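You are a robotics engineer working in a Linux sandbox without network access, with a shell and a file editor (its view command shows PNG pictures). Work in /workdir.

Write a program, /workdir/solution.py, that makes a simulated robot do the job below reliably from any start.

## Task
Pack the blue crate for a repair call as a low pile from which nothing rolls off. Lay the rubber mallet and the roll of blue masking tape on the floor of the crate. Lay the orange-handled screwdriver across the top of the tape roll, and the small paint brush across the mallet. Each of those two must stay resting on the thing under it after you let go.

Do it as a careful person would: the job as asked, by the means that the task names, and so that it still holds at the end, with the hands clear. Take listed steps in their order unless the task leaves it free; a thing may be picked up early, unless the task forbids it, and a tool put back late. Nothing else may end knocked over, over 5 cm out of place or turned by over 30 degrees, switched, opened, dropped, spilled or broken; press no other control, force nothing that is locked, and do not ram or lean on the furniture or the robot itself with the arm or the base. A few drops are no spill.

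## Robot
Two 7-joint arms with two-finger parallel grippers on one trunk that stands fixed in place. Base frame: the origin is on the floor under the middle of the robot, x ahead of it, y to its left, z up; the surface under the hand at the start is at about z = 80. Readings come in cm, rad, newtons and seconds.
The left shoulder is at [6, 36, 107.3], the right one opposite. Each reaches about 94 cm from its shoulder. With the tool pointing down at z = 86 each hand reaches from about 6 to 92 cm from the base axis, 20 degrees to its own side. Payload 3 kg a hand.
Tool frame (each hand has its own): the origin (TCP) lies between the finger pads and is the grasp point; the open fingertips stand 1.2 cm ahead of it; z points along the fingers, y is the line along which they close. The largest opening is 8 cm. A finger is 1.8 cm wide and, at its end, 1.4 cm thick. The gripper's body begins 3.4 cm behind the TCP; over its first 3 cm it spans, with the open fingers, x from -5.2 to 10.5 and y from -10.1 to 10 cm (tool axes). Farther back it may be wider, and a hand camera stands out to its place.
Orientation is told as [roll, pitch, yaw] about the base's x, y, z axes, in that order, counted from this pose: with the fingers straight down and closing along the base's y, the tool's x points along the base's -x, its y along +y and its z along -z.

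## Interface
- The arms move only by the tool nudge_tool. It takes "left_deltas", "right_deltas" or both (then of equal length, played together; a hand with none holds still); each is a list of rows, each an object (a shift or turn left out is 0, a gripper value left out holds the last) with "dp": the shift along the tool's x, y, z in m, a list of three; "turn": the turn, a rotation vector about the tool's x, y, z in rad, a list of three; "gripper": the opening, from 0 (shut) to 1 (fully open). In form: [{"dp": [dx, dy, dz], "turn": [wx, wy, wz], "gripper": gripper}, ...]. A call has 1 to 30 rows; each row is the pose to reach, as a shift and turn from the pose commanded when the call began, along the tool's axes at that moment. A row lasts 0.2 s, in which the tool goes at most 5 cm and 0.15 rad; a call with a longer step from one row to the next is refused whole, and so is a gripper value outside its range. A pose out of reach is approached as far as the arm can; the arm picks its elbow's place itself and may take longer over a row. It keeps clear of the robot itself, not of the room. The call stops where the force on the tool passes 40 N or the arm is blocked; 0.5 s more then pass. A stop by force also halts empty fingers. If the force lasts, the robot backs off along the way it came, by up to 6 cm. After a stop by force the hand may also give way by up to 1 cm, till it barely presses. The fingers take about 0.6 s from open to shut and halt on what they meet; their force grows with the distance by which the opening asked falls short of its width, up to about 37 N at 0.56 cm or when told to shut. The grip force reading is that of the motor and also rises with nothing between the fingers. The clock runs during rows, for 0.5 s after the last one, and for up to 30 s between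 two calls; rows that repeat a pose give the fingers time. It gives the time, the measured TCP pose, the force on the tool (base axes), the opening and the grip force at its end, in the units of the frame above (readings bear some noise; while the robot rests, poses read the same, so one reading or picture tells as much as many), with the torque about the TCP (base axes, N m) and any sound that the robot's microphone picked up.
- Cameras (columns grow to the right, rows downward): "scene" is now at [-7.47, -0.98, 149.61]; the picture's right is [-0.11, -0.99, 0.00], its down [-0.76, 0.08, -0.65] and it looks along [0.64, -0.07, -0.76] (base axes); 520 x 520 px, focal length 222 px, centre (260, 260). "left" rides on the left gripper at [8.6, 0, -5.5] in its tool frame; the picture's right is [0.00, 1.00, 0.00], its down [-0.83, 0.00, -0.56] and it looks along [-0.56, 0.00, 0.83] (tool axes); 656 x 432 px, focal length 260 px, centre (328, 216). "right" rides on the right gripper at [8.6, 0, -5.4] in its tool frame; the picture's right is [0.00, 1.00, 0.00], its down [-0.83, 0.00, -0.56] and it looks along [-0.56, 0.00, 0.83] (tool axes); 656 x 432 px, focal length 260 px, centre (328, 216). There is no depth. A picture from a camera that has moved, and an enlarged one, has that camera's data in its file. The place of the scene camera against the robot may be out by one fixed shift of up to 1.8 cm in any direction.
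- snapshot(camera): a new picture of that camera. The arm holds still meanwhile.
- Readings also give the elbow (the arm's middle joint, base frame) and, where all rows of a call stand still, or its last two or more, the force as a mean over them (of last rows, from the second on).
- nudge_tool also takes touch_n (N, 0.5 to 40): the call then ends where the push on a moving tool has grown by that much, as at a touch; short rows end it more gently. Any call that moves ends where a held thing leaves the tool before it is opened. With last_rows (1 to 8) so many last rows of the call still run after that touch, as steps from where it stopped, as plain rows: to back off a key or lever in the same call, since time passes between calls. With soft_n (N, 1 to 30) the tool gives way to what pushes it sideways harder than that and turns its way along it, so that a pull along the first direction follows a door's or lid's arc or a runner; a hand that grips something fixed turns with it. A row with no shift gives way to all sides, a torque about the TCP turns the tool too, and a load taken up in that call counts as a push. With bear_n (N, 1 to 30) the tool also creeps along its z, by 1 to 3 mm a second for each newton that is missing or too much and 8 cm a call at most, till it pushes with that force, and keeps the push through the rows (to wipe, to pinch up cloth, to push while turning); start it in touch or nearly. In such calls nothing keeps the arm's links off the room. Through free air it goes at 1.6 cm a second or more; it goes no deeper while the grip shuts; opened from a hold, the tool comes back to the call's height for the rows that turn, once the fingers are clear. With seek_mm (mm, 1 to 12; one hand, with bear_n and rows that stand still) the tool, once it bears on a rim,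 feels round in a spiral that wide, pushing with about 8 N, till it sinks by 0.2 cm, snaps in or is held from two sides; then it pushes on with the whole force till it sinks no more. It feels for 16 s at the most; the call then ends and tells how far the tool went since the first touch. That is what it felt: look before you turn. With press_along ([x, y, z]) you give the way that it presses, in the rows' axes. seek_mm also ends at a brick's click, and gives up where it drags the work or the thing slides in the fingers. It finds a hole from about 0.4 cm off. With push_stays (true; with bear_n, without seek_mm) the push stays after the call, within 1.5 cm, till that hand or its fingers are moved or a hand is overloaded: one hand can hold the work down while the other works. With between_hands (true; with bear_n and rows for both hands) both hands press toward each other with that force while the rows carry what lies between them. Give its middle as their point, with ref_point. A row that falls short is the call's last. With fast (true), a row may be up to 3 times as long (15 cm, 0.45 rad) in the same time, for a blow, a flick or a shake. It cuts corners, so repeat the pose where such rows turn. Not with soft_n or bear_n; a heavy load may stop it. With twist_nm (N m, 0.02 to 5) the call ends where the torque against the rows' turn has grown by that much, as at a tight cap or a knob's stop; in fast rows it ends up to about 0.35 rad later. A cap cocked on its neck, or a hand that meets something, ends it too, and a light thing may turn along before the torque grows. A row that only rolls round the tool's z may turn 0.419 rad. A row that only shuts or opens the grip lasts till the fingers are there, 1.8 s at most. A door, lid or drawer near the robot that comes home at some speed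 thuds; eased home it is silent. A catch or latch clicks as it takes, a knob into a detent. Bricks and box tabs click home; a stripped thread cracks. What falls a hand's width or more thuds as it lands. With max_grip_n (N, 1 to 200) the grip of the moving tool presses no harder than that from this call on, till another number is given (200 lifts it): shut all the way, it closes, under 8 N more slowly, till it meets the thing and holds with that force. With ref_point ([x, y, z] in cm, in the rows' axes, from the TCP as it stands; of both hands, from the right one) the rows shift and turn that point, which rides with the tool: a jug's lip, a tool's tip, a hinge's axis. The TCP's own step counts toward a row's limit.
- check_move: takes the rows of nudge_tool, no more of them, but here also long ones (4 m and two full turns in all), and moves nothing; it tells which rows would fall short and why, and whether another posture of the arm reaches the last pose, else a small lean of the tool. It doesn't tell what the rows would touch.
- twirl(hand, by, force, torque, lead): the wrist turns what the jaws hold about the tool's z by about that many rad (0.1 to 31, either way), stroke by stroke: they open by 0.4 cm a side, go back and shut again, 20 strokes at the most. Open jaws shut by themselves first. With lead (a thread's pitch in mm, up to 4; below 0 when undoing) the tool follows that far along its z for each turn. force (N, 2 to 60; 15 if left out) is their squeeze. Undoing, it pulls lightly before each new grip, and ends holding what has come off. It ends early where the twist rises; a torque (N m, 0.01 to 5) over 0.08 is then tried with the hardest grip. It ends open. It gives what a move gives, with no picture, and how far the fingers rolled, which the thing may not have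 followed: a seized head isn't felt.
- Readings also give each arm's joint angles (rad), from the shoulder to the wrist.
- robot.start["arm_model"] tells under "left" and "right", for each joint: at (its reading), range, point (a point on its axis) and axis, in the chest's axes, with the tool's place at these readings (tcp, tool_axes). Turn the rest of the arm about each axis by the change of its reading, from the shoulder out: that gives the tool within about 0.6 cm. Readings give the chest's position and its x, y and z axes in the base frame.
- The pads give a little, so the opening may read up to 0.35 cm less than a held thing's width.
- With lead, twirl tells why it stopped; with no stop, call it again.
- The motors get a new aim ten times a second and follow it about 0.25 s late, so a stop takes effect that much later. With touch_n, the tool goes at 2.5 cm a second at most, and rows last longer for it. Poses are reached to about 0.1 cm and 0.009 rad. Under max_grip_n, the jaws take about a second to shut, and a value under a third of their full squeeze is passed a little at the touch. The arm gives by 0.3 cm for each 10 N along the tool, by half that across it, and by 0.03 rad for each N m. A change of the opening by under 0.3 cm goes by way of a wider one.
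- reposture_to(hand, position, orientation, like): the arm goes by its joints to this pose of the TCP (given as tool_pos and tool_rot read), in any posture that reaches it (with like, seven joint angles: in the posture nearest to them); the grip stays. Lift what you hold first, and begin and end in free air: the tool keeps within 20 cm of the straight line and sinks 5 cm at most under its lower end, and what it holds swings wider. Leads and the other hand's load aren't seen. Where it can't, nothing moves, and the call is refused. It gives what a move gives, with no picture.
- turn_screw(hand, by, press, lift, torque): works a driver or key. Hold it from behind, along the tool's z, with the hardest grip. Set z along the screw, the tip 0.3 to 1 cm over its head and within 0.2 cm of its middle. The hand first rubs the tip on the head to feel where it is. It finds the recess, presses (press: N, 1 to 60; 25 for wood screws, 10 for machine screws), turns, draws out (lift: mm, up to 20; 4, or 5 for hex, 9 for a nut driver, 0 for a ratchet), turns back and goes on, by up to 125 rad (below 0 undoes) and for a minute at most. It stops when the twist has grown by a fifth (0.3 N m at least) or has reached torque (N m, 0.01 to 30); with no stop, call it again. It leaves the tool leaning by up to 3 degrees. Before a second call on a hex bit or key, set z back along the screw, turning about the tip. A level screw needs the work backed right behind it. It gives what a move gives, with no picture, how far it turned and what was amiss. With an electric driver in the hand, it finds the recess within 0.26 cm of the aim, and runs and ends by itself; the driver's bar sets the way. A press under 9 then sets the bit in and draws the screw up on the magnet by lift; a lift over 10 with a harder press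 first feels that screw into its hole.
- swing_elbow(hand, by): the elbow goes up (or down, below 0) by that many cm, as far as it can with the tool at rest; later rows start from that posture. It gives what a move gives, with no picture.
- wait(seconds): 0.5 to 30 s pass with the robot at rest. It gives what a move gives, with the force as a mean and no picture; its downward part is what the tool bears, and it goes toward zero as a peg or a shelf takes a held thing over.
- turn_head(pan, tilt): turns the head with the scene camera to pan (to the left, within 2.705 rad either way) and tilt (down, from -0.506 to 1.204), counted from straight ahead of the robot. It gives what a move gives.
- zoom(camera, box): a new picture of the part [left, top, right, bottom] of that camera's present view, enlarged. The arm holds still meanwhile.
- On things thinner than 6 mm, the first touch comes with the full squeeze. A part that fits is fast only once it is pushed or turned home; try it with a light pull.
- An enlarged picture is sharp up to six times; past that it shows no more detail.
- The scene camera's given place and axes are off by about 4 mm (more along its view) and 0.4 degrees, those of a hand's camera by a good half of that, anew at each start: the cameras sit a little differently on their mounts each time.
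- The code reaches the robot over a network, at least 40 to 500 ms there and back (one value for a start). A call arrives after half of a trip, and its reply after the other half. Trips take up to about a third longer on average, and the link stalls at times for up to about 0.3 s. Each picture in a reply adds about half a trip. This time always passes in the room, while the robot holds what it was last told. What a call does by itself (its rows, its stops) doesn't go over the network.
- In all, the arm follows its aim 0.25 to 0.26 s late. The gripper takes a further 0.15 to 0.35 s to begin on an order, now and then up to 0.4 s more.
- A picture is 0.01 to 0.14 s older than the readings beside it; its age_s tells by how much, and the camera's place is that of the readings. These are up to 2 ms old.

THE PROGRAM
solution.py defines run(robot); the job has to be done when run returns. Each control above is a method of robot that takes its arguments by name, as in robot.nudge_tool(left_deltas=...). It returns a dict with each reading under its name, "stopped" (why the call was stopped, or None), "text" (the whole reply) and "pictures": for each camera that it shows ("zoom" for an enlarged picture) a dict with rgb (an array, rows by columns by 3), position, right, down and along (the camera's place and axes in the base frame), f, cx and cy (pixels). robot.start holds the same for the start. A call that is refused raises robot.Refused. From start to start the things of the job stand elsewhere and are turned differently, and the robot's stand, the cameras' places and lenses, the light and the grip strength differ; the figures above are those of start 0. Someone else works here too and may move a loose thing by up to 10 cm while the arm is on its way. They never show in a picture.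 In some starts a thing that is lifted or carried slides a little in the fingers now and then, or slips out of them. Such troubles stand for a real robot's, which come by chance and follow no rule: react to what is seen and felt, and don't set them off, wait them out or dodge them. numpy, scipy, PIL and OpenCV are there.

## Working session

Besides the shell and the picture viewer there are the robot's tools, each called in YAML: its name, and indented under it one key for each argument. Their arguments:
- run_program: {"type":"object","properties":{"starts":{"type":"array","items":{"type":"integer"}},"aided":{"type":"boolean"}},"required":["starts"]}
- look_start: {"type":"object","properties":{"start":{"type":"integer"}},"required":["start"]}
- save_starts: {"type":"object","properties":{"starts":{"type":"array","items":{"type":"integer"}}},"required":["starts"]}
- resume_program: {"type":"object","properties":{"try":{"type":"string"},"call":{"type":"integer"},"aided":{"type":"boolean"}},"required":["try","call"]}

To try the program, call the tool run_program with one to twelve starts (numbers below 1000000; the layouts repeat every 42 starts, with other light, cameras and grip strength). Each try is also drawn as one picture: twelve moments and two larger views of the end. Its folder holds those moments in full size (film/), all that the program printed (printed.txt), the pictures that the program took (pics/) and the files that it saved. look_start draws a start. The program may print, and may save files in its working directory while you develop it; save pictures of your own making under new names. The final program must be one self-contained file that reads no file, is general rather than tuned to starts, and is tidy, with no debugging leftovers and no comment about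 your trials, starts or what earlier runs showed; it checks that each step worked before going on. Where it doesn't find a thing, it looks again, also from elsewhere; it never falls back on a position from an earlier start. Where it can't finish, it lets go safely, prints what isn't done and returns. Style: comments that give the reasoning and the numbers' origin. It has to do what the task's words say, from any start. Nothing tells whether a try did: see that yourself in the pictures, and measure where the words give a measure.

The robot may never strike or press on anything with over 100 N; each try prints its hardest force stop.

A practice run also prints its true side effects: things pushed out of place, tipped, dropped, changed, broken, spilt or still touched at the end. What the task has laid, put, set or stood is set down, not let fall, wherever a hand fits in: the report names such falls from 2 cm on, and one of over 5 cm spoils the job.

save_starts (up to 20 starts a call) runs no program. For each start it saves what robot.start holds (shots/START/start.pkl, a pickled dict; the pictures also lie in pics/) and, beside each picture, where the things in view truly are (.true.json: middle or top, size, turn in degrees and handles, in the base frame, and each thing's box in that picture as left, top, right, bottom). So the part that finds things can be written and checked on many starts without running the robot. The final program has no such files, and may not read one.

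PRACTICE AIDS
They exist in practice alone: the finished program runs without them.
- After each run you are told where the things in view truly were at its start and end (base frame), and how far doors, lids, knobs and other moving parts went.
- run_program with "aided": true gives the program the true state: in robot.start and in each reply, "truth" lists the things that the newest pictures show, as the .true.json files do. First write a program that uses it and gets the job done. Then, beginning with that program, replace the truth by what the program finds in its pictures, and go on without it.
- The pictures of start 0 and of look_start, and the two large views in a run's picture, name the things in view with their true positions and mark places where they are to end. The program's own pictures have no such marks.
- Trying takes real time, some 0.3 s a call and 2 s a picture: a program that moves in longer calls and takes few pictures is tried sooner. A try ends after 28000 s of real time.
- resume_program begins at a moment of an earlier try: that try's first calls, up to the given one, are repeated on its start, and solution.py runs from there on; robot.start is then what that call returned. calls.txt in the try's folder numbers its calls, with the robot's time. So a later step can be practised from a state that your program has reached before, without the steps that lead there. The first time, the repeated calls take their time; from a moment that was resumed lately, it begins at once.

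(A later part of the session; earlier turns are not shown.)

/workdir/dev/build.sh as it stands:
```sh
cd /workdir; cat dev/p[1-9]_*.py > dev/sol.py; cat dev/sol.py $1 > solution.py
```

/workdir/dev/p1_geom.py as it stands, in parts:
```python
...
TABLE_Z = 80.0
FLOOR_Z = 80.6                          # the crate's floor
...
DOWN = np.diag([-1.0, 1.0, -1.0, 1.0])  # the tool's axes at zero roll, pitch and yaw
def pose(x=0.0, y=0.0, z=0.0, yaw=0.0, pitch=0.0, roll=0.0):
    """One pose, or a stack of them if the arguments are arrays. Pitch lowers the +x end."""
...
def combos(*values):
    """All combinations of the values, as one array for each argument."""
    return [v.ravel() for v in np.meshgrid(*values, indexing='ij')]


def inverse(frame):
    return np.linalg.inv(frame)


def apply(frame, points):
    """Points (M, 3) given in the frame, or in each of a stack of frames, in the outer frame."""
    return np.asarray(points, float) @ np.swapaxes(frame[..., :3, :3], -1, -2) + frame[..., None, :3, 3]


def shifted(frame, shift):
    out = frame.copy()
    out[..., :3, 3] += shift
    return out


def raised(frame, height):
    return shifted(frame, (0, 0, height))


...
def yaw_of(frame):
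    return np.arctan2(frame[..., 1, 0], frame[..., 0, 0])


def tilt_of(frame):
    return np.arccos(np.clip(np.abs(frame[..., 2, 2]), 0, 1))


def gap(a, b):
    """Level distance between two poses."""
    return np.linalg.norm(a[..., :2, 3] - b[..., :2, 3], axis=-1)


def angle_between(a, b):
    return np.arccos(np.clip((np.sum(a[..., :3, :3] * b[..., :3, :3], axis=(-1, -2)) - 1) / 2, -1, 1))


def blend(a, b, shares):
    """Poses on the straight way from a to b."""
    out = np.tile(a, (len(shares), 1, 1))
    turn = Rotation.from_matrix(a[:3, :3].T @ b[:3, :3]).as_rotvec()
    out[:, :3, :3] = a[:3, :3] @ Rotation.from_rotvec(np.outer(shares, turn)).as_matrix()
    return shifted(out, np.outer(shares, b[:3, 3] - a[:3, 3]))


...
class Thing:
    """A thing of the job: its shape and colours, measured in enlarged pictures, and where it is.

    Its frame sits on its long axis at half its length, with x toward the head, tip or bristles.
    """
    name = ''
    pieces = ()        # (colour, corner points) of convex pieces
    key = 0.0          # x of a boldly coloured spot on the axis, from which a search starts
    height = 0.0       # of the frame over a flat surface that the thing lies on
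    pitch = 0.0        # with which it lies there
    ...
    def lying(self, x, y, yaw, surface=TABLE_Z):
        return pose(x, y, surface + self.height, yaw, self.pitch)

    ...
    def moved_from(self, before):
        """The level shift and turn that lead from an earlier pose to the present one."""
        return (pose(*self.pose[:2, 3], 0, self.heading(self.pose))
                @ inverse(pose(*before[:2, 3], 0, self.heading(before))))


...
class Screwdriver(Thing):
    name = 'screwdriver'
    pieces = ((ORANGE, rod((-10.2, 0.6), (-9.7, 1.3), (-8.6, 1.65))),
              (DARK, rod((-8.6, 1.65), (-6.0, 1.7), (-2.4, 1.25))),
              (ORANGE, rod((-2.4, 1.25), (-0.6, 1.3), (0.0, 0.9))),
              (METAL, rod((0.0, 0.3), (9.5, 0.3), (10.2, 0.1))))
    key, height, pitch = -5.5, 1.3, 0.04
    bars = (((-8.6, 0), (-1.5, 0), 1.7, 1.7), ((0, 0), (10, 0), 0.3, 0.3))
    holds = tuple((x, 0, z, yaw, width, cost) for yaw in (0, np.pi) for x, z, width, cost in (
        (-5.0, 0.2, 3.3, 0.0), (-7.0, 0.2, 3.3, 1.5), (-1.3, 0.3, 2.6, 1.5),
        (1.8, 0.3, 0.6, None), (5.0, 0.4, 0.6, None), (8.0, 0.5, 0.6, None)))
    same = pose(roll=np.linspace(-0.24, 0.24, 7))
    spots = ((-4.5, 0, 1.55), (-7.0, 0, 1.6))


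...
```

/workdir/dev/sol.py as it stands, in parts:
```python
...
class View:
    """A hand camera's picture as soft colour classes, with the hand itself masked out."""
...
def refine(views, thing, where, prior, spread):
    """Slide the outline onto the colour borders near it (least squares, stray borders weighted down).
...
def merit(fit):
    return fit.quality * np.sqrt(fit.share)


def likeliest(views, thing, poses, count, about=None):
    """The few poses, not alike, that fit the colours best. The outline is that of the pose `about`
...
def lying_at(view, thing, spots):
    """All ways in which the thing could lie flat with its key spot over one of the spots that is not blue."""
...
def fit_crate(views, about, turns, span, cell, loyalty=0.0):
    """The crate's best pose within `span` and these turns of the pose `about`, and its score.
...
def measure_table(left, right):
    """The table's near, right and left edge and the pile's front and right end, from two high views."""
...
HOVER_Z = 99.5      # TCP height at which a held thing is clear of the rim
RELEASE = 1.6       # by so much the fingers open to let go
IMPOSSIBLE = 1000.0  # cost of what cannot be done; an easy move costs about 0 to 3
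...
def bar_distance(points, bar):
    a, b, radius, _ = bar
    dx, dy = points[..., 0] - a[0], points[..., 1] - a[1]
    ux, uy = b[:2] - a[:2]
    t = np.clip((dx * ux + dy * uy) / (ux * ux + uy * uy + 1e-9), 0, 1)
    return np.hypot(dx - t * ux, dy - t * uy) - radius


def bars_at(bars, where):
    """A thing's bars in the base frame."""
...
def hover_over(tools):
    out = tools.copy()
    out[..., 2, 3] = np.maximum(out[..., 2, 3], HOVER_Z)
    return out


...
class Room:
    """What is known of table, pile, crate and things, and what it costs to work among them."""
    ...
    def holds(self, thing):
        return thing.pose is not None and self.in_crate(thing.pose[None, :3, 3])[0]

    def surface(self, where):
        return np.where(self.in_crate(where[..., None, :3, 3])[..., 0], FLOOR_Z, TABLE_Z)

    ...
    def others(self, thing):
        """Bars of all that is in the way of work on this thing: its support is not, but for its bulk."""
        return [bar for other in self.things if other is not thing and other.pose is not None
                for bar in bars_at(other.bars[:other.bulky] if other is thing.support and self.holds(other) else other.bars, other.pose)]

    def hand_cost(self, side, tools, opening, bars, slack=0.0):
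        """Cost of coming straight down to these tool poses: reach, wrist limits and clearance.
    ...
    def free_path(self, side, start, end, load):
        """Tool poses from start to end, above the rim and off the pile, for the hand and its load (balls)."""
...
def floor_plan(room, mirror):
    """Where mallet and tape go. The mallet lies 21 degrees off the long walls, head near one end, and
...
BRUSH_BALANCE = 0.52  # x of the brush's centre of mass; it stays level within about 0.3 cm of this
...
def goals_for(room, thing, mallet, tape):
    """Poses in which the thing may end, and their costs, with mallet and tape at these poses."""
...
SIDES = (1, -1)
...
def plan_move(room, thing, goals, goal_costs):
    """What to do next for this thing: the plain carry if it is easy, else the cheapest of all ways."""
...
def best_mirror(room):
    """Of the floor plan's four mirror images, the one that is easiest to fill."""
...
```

```bash
cd /workdir; cat > dev/p4_job.py <<'EOF'
# -------------------------------------------------------------------------------------- moving

class Arm:
    """One arm with its hand and camera."""

    def __init__(self, robot, side):
        self.robot, self.side = robot, side
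        self.name = 'left' if side == 1 else 'right'
        self.thing = None  # what it holds,
        self.held = None   # the tool's pose in that thing's frame,
        self.width = 0.0   # and how wide the thing is there
        self.read(robot.start)

    def read(self, reply):
        self.tool = pose(*reply[f'{self.name}_tool_pos'], *reply[f'{self.name}_tool_rot'][::-1]) @ DOWN
        self.opening = reply[f'{self.name}_opening']

    def play(self, rows, **options):
        reply = self.robot.nudge_tool(**{f'{self.name}_deltas': rows}, **options)
        self.read(reply)
        return reply['stopped']

    def follow(self, path, step=3.0, **options):
        """Go through the poses in rows of at most `step` cm; returns why the arm stopped early, or None."""
        poses, last = [], self.tool
        for goal in path:
            count = max(np.linalg.norm(goal[:3, 3] - last[:3, 3]) / step, angle_between(goal, last) / min(0.12, 0.04 * step + 0.02))
            if count > 0.5 or goal is path[-1] or len(path) == 1:
                poses += list(blend(last, goal, np.linspace(0, 1, int(count) + 2)[1:]))
                last = goal
        for first in range(0, len(poses), 30):
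            if np.linalg.norm(poses[first][:3, 3] - self.tool[:3, 3]) > 4.9 or angle_between(poses[first], self.tool) > 0.148:
                return 'fell short'
            rows = [{'dp': (move[:3, 3] / 100).tolist(), 'turn': Rotation.from_matrix(move[:3, :3]).as_rotvec().tolist()}
                    for move in inverse(self.tool) @ np.array(poses[first:first + 30])]
            stopped = self.play(rows, **options)
            if stopped:
                return stopped
        return None

    def feel(self, goal, touch_n=4.0, step=0.5):
        """Go straight to the goal, slowly, unless something is touched; returns whether it was."""
        return bool(self.follow([goal], step, touch_n=touch_n))

    def grip(self, opening):
        self.play([{'gripper': float(np.clip(opening / 8.0, 0, 1))}])

    def holding(self):
        return abs(self.opening - self.width) < 0.5 + 0.1 * self.width

    def let_go(self):
        self.grip(self.opening + RELEASE)
        self.thing = None

    def look(self):
        return View(self.robot.snapshot(camera=self.name)['pictures'][self.name], self.tool, self.opening)


# ----------------------------------------------------------------------------------------- job

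# How far a fit may stray from its first guess: along, then about, the thing's x, y and z.
LYING = (3.0, 3.0, 0.12, 0.02, 0.04, 0.4)
LOOSE = (3.0, 3.0, 0.8, 0.15, 0.3, 0.4)
HELD = (1.5, 0.3, 0.25, 0.04, 0.2, 0.04)
TRIES = 14  # moves for one thing before it is given up


class Setback(Exception):
    """A step did not work; the job looks again and plans anew."""


class Unfinished(Exception):
    """The job cannot be done."""


class Job:
    def __init__(self, robot):
        self.robot = robot
        self.arms = {side: Arm(robot, side) for side in SIDES}
        self.room = Room()
        self.mirror = None
        self.tries = dict.fromkeys(self.room.things, 0)
        self.layings = dict.fromkeys(self.room.things, 0)

    # ---- getting about

    def travel(self, arm, goal, exactly=True):
        """Go through free air to the goal, or else to the nearest pose to it that is safe."""
        if arm.tool[2, 3] < HOVER_Z - 1.0:
            self.rise(arm)
        load = np.zeros((0, 4)) if arm.thing is None else np.c_[apply(inverse(arm.held), arm.thing.balls), arm.thing.radii]
        path = list(self.room.free_path(arm.side, arm.tool, goal, load)) + ([goal] if exactly else [])
        stopped = arm.follow(path, 4.0 if arm.thing is None else 3.0)
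        self.check_hold(arm)
        if stopped:
            raise Setback(f'the {arm.name} arm was stopped on its way')

    def rise(self, arm):
        """Straight up: gently while among the things, and no further if the hand catches on something."""
        clear = raised(arm.tool, 3.0)
        caught = arm.feel(clear, 12.0) or arm.follow([hover_over(clear)], 1.5)
        self.check_hold(arm)
        if caught:
            raise Setback(f'the {arm.name} hand caught on something as it rose')

    def park(self, arm):
        """Beside the table, clear of the other arm's work."""
        spot = pose(36.0, 58.0 * arm.side, 114.0) @ DOWN
        if gap(arm.tool, spot) > 2.0:
            self.travel(arm, spot)

    def take_arm(self, side):
        self.park(self.arms[-side])
        return self.arms[side]

    def check_hold(self, arm):
        if arm.thing is not None and not arm.holding():
            thing, arm.thing = arm.thing, None
            thing.pose = None
            raise Setback(f'the {thing.name} slipped out of the fingers')

    # ---- seeing

    def survey(self):
        """Look at the table from high over its left, right and middle; find its edges, crate and things."""
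        views = []
        for side, y in ((1, 30.0), (-1, -46.0)):
            arm = self.arms[side]
            arm.grip(8.0)
            self.travel(arm, pose(54.0, y, 118.0) @ DOWN)
            views.append(arm.look())
        room = self.room
        room.near, room.right, room.left, room.pile_front, room.pile_end = measure_table(*views)
        arm = self.take_arm(-1)
        middle = (room.near + room.pile_front) / 2 - 2.0, (room.right + room.left) / 2
        self.travel(arm, pose(middle[0] - 15.0, middle[1], 126.0) @ DOWN, exactly=False)
        views.append(arm.look())
        room.crate = fit_crate(views, pose(*middle, FLOOR_Z), np.radians(np.arange(0, 180, 1.5)), 26.0, 0.4)[0]
        self.see_crate(views)
        for thing in room.things:
            fits = [fit for view in views for fit in self.search(view, thing)]
            self.accept(thing, fits)

    def see_crate(self, views):
        room = self.room
        room.crate = fit_crate(views, room.crate, np.radians(np.arange(-2.0, 2.1, 0.5)), 1.6, 0.1, loyalty=0.015)[0]

    def recheck_crate(self, view):
        """From high over it: follow the crate if it has been moved, and what it holds with it."""
        room, before = self.room, self.room.crate
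        still = fit_crate([view], before, np.radians([-1.5, 0, 1.5]), 1.2, 0.4)[1]
        moved, score = fit_crate([view], before, np.radians(np.arange(-36, 37, 1.5)), 12.0, 0.4)
        if score > max(1.5 * still, 0.25):
            inside = [thing for thing in room.things if room.holds(thing)]
            room.crate = moved
            for thing in inside:
                thing.pose = moved @ inverse(before) @ thing.pose
        self.see_crate([view])

    def search(self, view, thing, near=None):
        """Fits for the thing lying flat anywhere in view, or within 18 cm of the pose `near`."""
        spots = self.room.spots(0.5, -3.0)
        if near is not None:
            spots = spots[np.linalg.norm(spots[:, :2] - apply(near, [(thing.key, 0, 0)])[:, :2], axis=1) < 18.0]
        for other in self.room.things:
            if other is not thing and other.pose is not None and other is not thing.support:
                for bar in bars_at(other.bars, other.pose):
                    spots = spots[bar_distance(spots, bar) > 0]
        poses = lying_at(view, thing, spots)
        fits = [refine([view], thing, p, p, LYING) for p in likeliest([view], thing, poses, 3)] if len(poses) else []
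        return [fit for fit in fits if fit.share > 0.5]

    def accept(self, thing, fits):
        """Take the best fit as the thing's pose if it is good; true things score 0.5 and more."""
        best = max(fits, key=merit, default=None)
        good = best is not None and merit(best) > 0.42 and best.quality > 0.45
        if good:
            thing.pose = best.pose
        return good

    def track(self, views, thing):
        """Find the thing near where it is thought to be; returns whether it was seen."""
        last, room = thing.pose, self.room
        fits = []
        if thing.support is not None and room.holds(thing) or tilt_of(last) > 0.15:
            x, y, yaw, pitch = combos(np.arange(-1.5, 1.6, 0.5), np.arange(-1.0, 1.1, 0.5), (-0.12, 0, 0.12), np.arange(-0.45, 0.46, 0.15))
            for guess in likeliest(views, thing, last @ pose(x, y, 0, yaw, pitch), 2, last):
                fits.append(refine(views, thing, guess, last, LOOSE))
        else:
            flat = thing.lying(*last[:2, 3], yaw_of(last), room.surface(last))
            fits.append(refine(views, thing, flat, flat, LYING))
        if max(fit.quality for fit in fits) < 0.7 or max(fit.share for fit in fits) < 0.35:
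            fits += self.search(views[-1], thing, last)
            # It may have come to lie aslant, on or against something.
            best = max(fits, key=merit)
            aslant = refine(views, thing, best.pose, best.pose, LOOSE)
            fits += [aslant] if aslant.quality > best.quality + 0.12 else []
        return self.accept(thing, fits)

    def look_down(self, arm, where, height, turn=0.0):
        """A picture from over this place, with the camera toward the shoulder unless turned."""
        bearing = np.arctan2(where[1, 3] - 36.0 * arm.side, where[0, 3] - 6.0)
        self.travel(arm, pose(*where[:2, 3], height, bearing + turn) @ DOWN, exactly=False)
        return arm.look()

    def find(self, thing):
        """Look for a lost thing: first over the crate, then from all over the table."""
        room = self.room
        xs, ys = combos((room.near + 8.0, room.near + 30.0), np.linspace(room.right + 10.0, room.left - 10.0, 4))
        places = [room.crate] + sorted(pose(xs, ys), key=lambda p: min(gap(p, arm.tool) for arm in self.arms.values()))
        fits = []
        for turn in (0.0, -1.5):
            for place in places:
                arm = self.take_arm(1 if place[1, 3] > 5.0 else -1)
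                arm.grip(8.0)
                view = self.look_down(arm, place, 113.0, turn * arm.side)
                found = self.search(view, thing)
                fits += found + [refine([view], thing, fit.pose, fit.pose, LOOSE) for fit in found if fit.quality < 0.6]
                if max(map(merit, fits), default=0) > 0.6:
                    break
            if self.accept(thing, fits):
                return
        raise Unfinished(f'the {thing.name} is nowhere to be seen')

    def see_held(self, arm, view):
        """Measure how the thing sits in the fingers, where it may have slid or swung."""
        thing, last = arm.thing, arm.tool @ inverse(arm.held)
        x, z, pitch = combos(np.arange(-3.0, 3.1, 0.5), (-0.5, 0, 0.5, 1.0), np.arange(-0.6, 0.61, 0.1))
        guess = likeliest([view], thing, arm.tool @ pose(x, 0, z, 0, pitch) @ inverse(arm.held), 1, last)[0]
        stayed, slid = (refine([view], thing, p, p, HELD) for p in (last, guess))
        fit = slid if slid.quality > stayed.quality + 0.08 else stayed
        if fit.quality > 0.4:
            arm.held = inverse(fit.pose) @ arm.tool

    # ---- handling

    def come_down(self, arm, thing, tool, opening):
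        """Bring the hand to 5 cm over a tool pose planned for the thing, looking on the way.

        Returns the small level move that the looks call for.
        """
        planned = thing.pose
        self.travel(arm, hover_over(tool))
        arm.grip(opening)
        for close in (False, True):
            view = arm.look()
            if not self.track([view], thing):
                thing.pose = None
                raise Setback(f'the {thing.name} is not where it was')
            change = thing.moved_from(planned)
            if gap(thing.pose, planned) > 2.0 or abs(yaw_of(change)) > 0.15 or abs(thing.pose[2, 3] - planned[2, 3]) > 0.8:
                raise Setback(f'the {thing.name} lies elsewhere now')
            if not close:
                self.see_crate([view])
            if self.room.hand_cost(arm.side, (change @ tool)[None], opening, self.room.others(thing), slack=1.0)[0] >= IMPOSSIBLE:
                raise Setback(f'there is less room for the hand at the {thing.name} than it seemed')
            if not close and (arm.follow([change @ hover_over(tool)]) or arm.feel(raised(change @ tool, 5.0))):
                raise Setback(f'the hand touched something over the {thing.name}')
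        return change

    def pick(self, arm, thing, plan):
        change = self.come_down(arm, thing, plan.tool, plan.opening)
        tool = change @ plan.tool
        if arm.feel(raised(tool, 3.5)) or arm.feel(tool, 3.0, 0.35):
            if arm.tool[2, 3] > tool[2, 3] + 0.4:
                raise Setback(f'the hand touched something on its way down to the {thing.name}')
            arm.follow([raised(arm.tool, 0.2)])  # the fingertips met the surface
        arm.grip(0.0)
        arm.width = plan.width
        if not arm.holding():
            arm.grip(plan.opening)
            raise Setback(f'the fingers missed the {thing.name}')
        arm.thing, arm.width, arm.held = thing, arm.opening, inverse(change @ plan.gripped) @ arm.tool

    def aim(self, arm, goals, costs, now=None):
        """The tool's and the held thing's pose at the best of the goals."""
        cost, tool, goal = self.room.places(arm.side, arm.thing, goals, costs, arm.held[None], arm.width, 0.7, now)
        if cost[0] >= IMPOSSIBLE:
            raise Setback(f'the {arm.thing.name} cannot be put there as it is held')
        return tool[0], goal[0]

    def put(self, arm, goals_now, final):
        """Carry the held thing to the best of the goals, lower it until it bears, and let go."""
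        thing, room = arm.thing, self.room
        support = thing.support if final else None
        self.rise(arm)
        self.see_held(arm, arm.look())
        tool, goal = self.aim(arm, *goals_now())
        if final:  # from here most of the rim is in view
            self.travel(arm, raised(hover_over(tool), 11.0), exactly=False)
            view = arm.look()
            self.recheck_crate(view)
            self.see_held(arm, view)
            tool, goal = self.aim(arm, *goals_now(), tool)
        for _ in range(3):
            self.travel(arm, hover_over(tool))
            view = arm.look()
            self.see_held(arm, view)
            self.see_below(view, support)
            tool, goal = self.aim(arm, *goals_now(), arm.tool)
            if gap(tool, arm.tool) < 2.0 and angle_between(tool, arm.tool) < 0.12:
                break
        else:
            raise Setback(f'the {thing.name} does not stay still in the fingers')
        if arm.follow([hover_over(tool)]) or arm.feel(raised(tool, 2.5)):
            self.check_hold(arm)
            raise Setback(f'the {thing.name} or the hand touched something on the way down')
        view = arm.look()
        self.see_held(arm, view)
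        goal = self.see_below(view, support) @ goal
        self.touch_down(arm, goal)
        if support is room.mallet:
            self.balance(arm, goal)
        thing.pose = arm.tool @ inverse(arm.held)
        arm.let_go()

    def see_below(self, view, support):
        """Look at the support past the held thing; returns the small move by which it was off."""
        if support is None:
            return np.eye(4)
        before = support.pose
        fit = refine([view], support, before, before, (0.5, 0.5, 0.05, 0.01, 0.01, 0.03))
        if fit.quality < 0.25 and fit.share > 0.4:
            support.pose = None
            raise Setback(f'the {support.name} is not where it was laid')
        support.pose = fit.pose
        return support.moved_from(before)

    def touch_down(self, arm, goal, start=1.2):
        """Lower the held thing onto its goal, in rows so short that it meets it with a few newtons."""
        thing, tool = arm.thing, goal @ arm.held
        early = arm.feel(raised(tool, start)) and arm.tool[2, 3] > tool[2, 3] + 1.5
        touched = not early and arm.feel(raised(tool, -1.5), thing.touch_n, 0.06 * thing.touch_n)
        self.check_hold(arm)
        if not touched:
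            raise Setback(f'the {thing.name} did not come down where it should')

    def balance(self, arm, goal):
        """With the brush touching the shaft both are at one depth, so the camera's own error cancels:
        measure where the shaft crosses under it, and shift it until that is its centre of mass."""
        brush, mallet = arm.thing, self.room.mallet
        for _ in range(3):
            view = arm.look()
            self.see_below(view, mallet)
            guess = arm.tool @ inverse(arm.held)
            guess[2, 3] += goal[2, 3] - guess[2, 3]
            where = refine([view], brush, guess, guess, (0.5, 0.3, 0.03, 0.03, 0.03, 0.04)).pose
            arm.held = inverse(where) @ arm.tool
            error = BRUSH_BALANCE - crossing(where, mallet.pose)[0]
            if abs(error) < 0.07:
                return
            goal = where @ pose(-error)
            arm.follow([raised(arm.tool, 0.4)])
            self.touch_down(arm, goal, 0.4)

    def stroke(self, arm, thing, plan):
        change = self.come_down(arm, thing, plan.start, 0.0)
        start, end = change @ plan.start, change @ plan.end
        if arm.feel(raised(start, 3.0)):
            raise Setback(f'the hand touched something over the {thing.name}')
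        pressing = arm.feel(raised(start, -0.2), 2.0, 0.2)
        end[2, 3] += arm.tool[2, 3] - start[2, 3]
        if pressing:
            arm.follow([end], 0.35, bear_n=thing.stroke_n, press_along=(-arm.tool[2, :3]).tolist())
        else:
            arm.feel(end, 15.0, 0.4)
        thing.pose = shifted(thing.pose, 0.6 * (end - start)[:3, 3] * [1, 1, 0])

    def look_back(self, arm, thing):
        """Rise from the thing just left, and see how it lies."""
        self.rise(arm)
        arm.grip(8.0)
        views = [arm.look()]
        if self.room.holds(thing):  # a second view, from the side, shows heights and slopes
            views.append(self.look_down(arm, self.room.crate, 110.0))
            self.recheck_crate(views[-1])
        if not self.track(views, thing):
            thing.pose = None

    # ---- the whole

    def goals(self, thing):
        room = self.room
        floor = floor_plan(room, self.mirror)
        return goals_for(room, thing, *(floor if thing.support is None else (room.mallet.pose, room.tape.pose)))

    def in_place(self, thing):
        room = self.room
        if not room.holds(thing) or thing.support is not None and not room.holds(thing.support):
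            return False
        where = thing.pose
        height = where[2, 3] - FLOOR_Z
        if thing is room.screwdriver:  # it stays with the tape's middle under x = -5.2 to -1.5
            x, y, _ = apply(inverse(where), [room.tape.pose[:3, 3]])[0]
            return -5.0 < x < -1.6 and abs(y) < 1.5 and height > 2.4 and abs(where[2, 0]) < 0.25
        if thing is room.brush:  # past 0.38 rad an end rests on the floor
            on_brush, on_mallet = crossing(where, room.mallet.pose)
            level = abs(where[2, 0]) < 0.26 or self.layings[thing] >= 4
            return abs(on_brush - BRUSH_BALANCE) < 2.0 and -6.0 < on_mallet < 8.0 and height > 2.6 and level
        if tilt_of(where) > 0.15 or abs(height - thing.height) > 0.8:
            return False
        # Off its plan it would leave too little room for the rest, unless its load is on it already.
        loaded = any(other.support is thing and self.in_place(other) for other in room.things)
        astray = np.linalg.norm(apply(thing.moved_from(self.goals(thing)[0][0]), apply(where, thing.balls)) - apply(where, thing.balls), axis=1).max()
        return astray < 2.0 or loaded or self.layings[thing] >= 3

    def advance(self, thing):
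        """One move toward this thing's place."""
        for lost in (thing, *self.room.things):
            if lost.pose is None:
                self.find(lost)
        if self.mirror is None or thing is self.room.mallet and not self.layings[thing]:
            self.mirror = best_mirror(self.room)
        if self.in_place(thing) or thing.support is not None and not self.in_place(thing.support):
            return
        plan = plan_move(self.room, thing, *self.goals(thing))
        if plan is None:
            name, thing.pose = thing.name, None
            raise Setback(f'the {name} lies where neither hand can get at it')
        arm = self.take_arm(plan.side)
        if isinstance(plan, Stroke):
            self.stroke(arm, thing, plan)
        else:
            self.pick(arm, thing, plan)
            if plan.stop is None:
                self.put(arm, lambda: self.goals(thing), final=True)
                self.layings[thing] += 1
            else:
                self.put(arm, lambda: (plan.stop[None], np.zeros(1)), final=False)
        self.look_back(arm, thing)

    def free_hands(self):
        """After a setback: put what is held down on a free spot, and rise."""
        for arm in self.arms.values():
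            if arm.thing is not None:
                thing = arm.thing
                thing.pose = arm.tool @ inverse(arm.held)
                stops = self.room.stops(thing)
                costs = 0.05 * gap(stops, arm.tool) + 3.0 * (self.room.surface(stops) > TABLE_Z)
                self.put(arm, lambda: (stops, costs), final=False)
                self.look_back(arm, thing)
            elif arm.tool[2, 3] < HOVER_Z - 1.0:
                self.rise(arm)

    def inspect(self):
        """A last look at the whole pile, from two sides."""
        arm = self.take_arm(-1)
        views = [self.look_down(arm, self.room.crate, 110.0, turn) for turn in (1.2, 0.0)]
        self.recheck_crate(views[-1])
        for thing in self.room.things:
            if not self.track(views, thing):
                thing.pose = None

    def undone(self):
        return [thing for thing in self.room.things if not self.in_place(thing)]

    def pack(self):
        self.survey()
        while True:
            thing = self.room.mallet if self.mirror is None else (self.undone() or [self.room.brush])[0]
            self.tries[thing] += 1
            if self.tries[thing] > TRIES:
                raise Unfinished(f'too many setbacks with the {thing.name}')
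            try:
                self.free_hands()
                self.advance(thing)
                if not self.undone():
                    self.inspect()
                    if not self.undone():
                        return
            except Setback as setback:
                print(f'Trying again: {setback}.')

    def leave(self):
        """Set down whatever is still held, and take both hands clear."""
        for arm in self.arms.values():
            try:
                if arm.thing is not None:
                    arm.feel(raised(arm.tool, TABLE_Z - arm.tool[2, 3]))
                    arm.let_go()
                self.park(arm)
            except (Setback, self.robot.Refused) as reason:
                print(f'The {arm.name} arm stays where it is: {reason}.')


def crossing(brush, mallet):
    """Where the two long axes cross, seen from above: as x of the brush and as x of the mallet."""
    return np.linalg.lstsq(np.c_[brush[:2, 0], -mallet[:2, 0]], mallet[:2, 3] - brush[:2, 3], rcond=None)[0]


def run(robot):
    job = Job(robot)
    try:
        job.pack()
        print('Packed: mallet and tape on the floor of the crate, screwdriver on the tape, brush on the mallet.')
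    except (Unfinished, Setback, robot.Refused) as reason:
        left = job.room.things if job.mirror is None else job.undone()
        print(f"Not finished: {reason}. Not in place: {', '.join(thing.name for thing in left)}.")
    job.leave()
EOF
cat > dev/hook.py <<'EOF'


# ===== DEV HOOK (not part of the final program) =====
import time as _time, pickle as _pickle, traceback as _tb
_NAMES={'rubber mallet':'mallet','masking tape':'tape','cross screwdriver':'screwdriver','paint brush':'brush','blue crate':'crate'}
_S=dict(truth={},n=0,t=0,job=None,pics=[])
_log=open('log.txt','w')
def L(*a): print(f"[{_S['n']} {_S['t']:.0f}s]",*a,file=_log,flush=True)
def _p(P): return 'None' if P is None else f"({P[0,3]:.2f},{P[1,3]:.2f},{P[2,3]:.2f} y{np.degrees(yaw_of(P)):.1f} p{np.degrees(np.arcsin(-P[2,0])):.1f} r{np.degrees(np.arcsin(P[2,1])):.1f})"
def _err(name,P):
    t=_S['truth'].get(name)
    if t is None or P is None: return ''
    a=np.radians(t['yaw']); d=P[:2,3]-t['centre'][:2]; per=180 if name=='crate' else 360
    return f"ERR s{d[0]*np.cos(a)+d[1]*np.sin(a):.2f} l{-d[0]*np.sin(a)+d[1]*np.cos(a):.2f} y{0 if name=='tape' else (np.degrees(yaw_of(P))-t['yaw']+per/2)%per-per/2:.1f} tz{t['centre'][2]} tilt{t.get('tilt')}"
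class _Robot:
    def __init__(s,r): s._r=r; s.start=r.start; s.Refused=r.Refused
    def __getattr__(s,n):
        f=getattr(s._r,n)
        def g(**k):
            r=f(**k); _S['n']+=1; _S['t']=r.get('time_s',_S['t']); _S['last']=r
            if r.get('pictures'):
                _S['truth']={_NAMES[t['name']]:t for t in r.get('truth',[]) if t['name'] in _NAMES and 'centre' in t}
                j=_S['job']; a=j.arms[1 if k['camera']=='left' else -1]
                _S['pics'].append(dict(n=_S['n'],cam=k['camera'],tool=a.tool,opening=a.opening,truth=_S['truth'],thing=a.thing and a.thing.name,held=a.held,est={t.name:t.pose for t in j.room.things},crate=j.room.crate))
            if r.get('stopped'):
                h='left' if 'left_deltas' in k else 'right'
                L('   stop',r['stopped'][:(150 if 'as much as' not in r['stopped'] else 0)],r.get(h+'_tool_pos'),r.get(h+'_wrist_force'))
            return r
        return g
def _wrap(cls,name,before=None,after=None):
    f=getattr(cls,name)
    def g(*a,**k):
        if before: before(*a,**k)
        try: r=f(*a,**k)
        except Setback as e:
            if not getattr(e,'seen',0): L('SETBACK',e); e.seen=1
            raise
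        if after: after(r,*a,**k)
        return r
    setattr(cls,name,g)
def _acc(r,j,t,fits):
    b=max(fits,key=merit,default=None); L(' see',t.name,r,b and f'q{b.quality:.2f}/{b.share:.2f} n{len(fits)} '+_p(b.pose)+' '+_err(t.name,b.pose))
_wrap(Job,'accept',after=_acc)
_wrap(Job,'see_crate',after=lambda r,j,v:L(' crate',_p(j.room.crate),_err('crate',j.room.crate)))
_wrap(Job,'see_held',after=lambda r,j,a,v:L(' held',a.thing.name,_p(inverse(a.held@DOWN)),f'open{a.opening}',_err(a.thing.name,a.tool@inverse(a.held))))
_wrap(Job,'see_below',after=lambda r,j,v,s:s and L(' below',s.name,_p(s.pose),_err(s.name,s.pose)))
_wrap(Job,'pick',before=lambda j,a,t,p:L('PICK',t.name,a.name,f'c{p.cost:.1f} o{p.opening:.1f} tilt{np.degrees(tilt_of(p.tool)):.0f}',_p(p.tool@DOWN),'at',apply(inverse(p.gripped),[p.tool[:3,3]])[0].round(1),'stop',_p(p.stop)),after=lambda r,j,a,t,p:L(' gripped',a.opening,_p(inverse(a.held@DOWN))))
_wrap(Job,'stroke',before=lambda j,a,t,p:L('STROKE',t.name,a.name,f'c{p.cost:.1f}',_p(p.start@DOWN),_p(p.end@DOWN)),after=lambda r,j,a,t,p:L(' ended',_p(a.tool@DOWN)))
_wrap(Job,'touch_down',after=lambda r,j,a,g,*x:L(' down',_p(g),f'dz{a.tool[2,3]-(g@a.held)[2,3]:.2f}'))
_wrap(Job,'find',before=lambda j,t:L('FIND',t.name))
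_wrap(Job,'inspect',before=lambda j:L('INSPECT'))
_wrap(Job,'advance',before=lambda j,t:L('ADVANCE',t.name))
_wrap(Job,'put'); _wrap(Job,'travel')
_cross=crossing
def crossing(b,m):
    r=_cross(b,m)
    import sys
    if sys._getframe(1).f_code.co_name=='balance':
        T=_S['truth']; tr=''
        if 'brush' in T and 'mallet' in T: tr=_cross(*(pose(*T[n]['centre'],np.radians(T[n]['yaw'])) for n in('brush','mallet'))).round(2)
        L(' crossing',r.round(2),'true',tr,_p(b))
    return r
_init=Job.__init__
def _i(s,r): _init(s,r); _S['job']=s
Job.__init__=_i
_run=run
def run(robot):
    t0=_time.time()
    try: (globals().get('experiment') or _run)(_Robot(robot))
    except Exception: L(_tb.format_exc()); print(_tb.format_exc()[-600:])
    L('END real',round(_time.time()-t0),'tries',{t.name:(n,_S['job'].layings[t]) for t,n in _S['job'].tries.items()})
    _pickle.dump(_S['pics'],open('pics.pkl','wb'))
EOF
python3 - <<'EOF'
s=open('/workdir/dev/p1_geom.py').read()
s=s.replace("(1.8, 0.3, 0.6, None), (5.0, 0.4, 0.6, None), (8.0, 0.5, 0.6, None)","(1.8, 0.3, 0.6, None), (4.5, 0.4, 0.6, 4.0), (7.5, 0.5, 0.6, 6.0)")
open('/workdir/dev/p1_geom.py','w').write(s)
EOF
bash dev/build.sh dev/hook.py; python3 -c "import ast;ast.parse(open('/workdir/solution.py').read())"; wc -l dev/sol.py
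```

```text
1388 dev/sol.py
```

run_program:
  starts: [11]
  aided: true

```text
start 11: the program ran to its end; ended at 743 s after 370 calls; force stops 0; side effects: none; picture: runs/012_start11/film.png
truly, at the start (base frame, cm): rubber mallet middle [82.6, 26.3, 82.9], turned -180.0 degrees; blue crate top [71.0, -5.6, 80.6], turned -110.0 degrees; masking tape middle [68.2, 39.4, 81.2], turned -88.0 degrees; cross screwdriver middle [85.4, -43.5, 81.5], turned 42.0 degrees; paint brush middle [61.7, -46.4, 80.6], turned 170.0 degrees; blue crate middle [71.0, -5.6, 87.5], turned -110.0 degrees
truly, at the end (base frame, cm): rubber mallet middle [73.3, -8.5, 83.5], turned -131.0 degrees; blue crate top [69.1, -7.2, 80.6], turned -111.0 degrees; masking tape middle [69.5, 0.4, 81.8], turned -133.0 degrees; cross screwdriver middle [66.2, -1.5, 84.0], turned -150.0 degrees; paint brush middle [71.1, -12.2, 84.2], turned -45.0 degrees
Trying again: the mallet lies elsewhere now.
Trying again: the mallet slipped out of the fingers.
Trying again: the brush lies elsewhere now.
Trying again: the mallet is not where it was.
Trying again: the brush lies elsewhere now.
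Trying again: the brush lies elsewhere now.
Trying again: the fingers missed the brush.
Trying again: the brush lies elsewhere now.
Trying again: the brush lies where neither hand can get at it.
Trying again: the brush lies elsewhere now.
Trying again: the brush lies where neither hand can get at it.
Trying again: the brush lies elsewhere now.
Not finished: too many setbacks with the brush. Not in place: brush.
```

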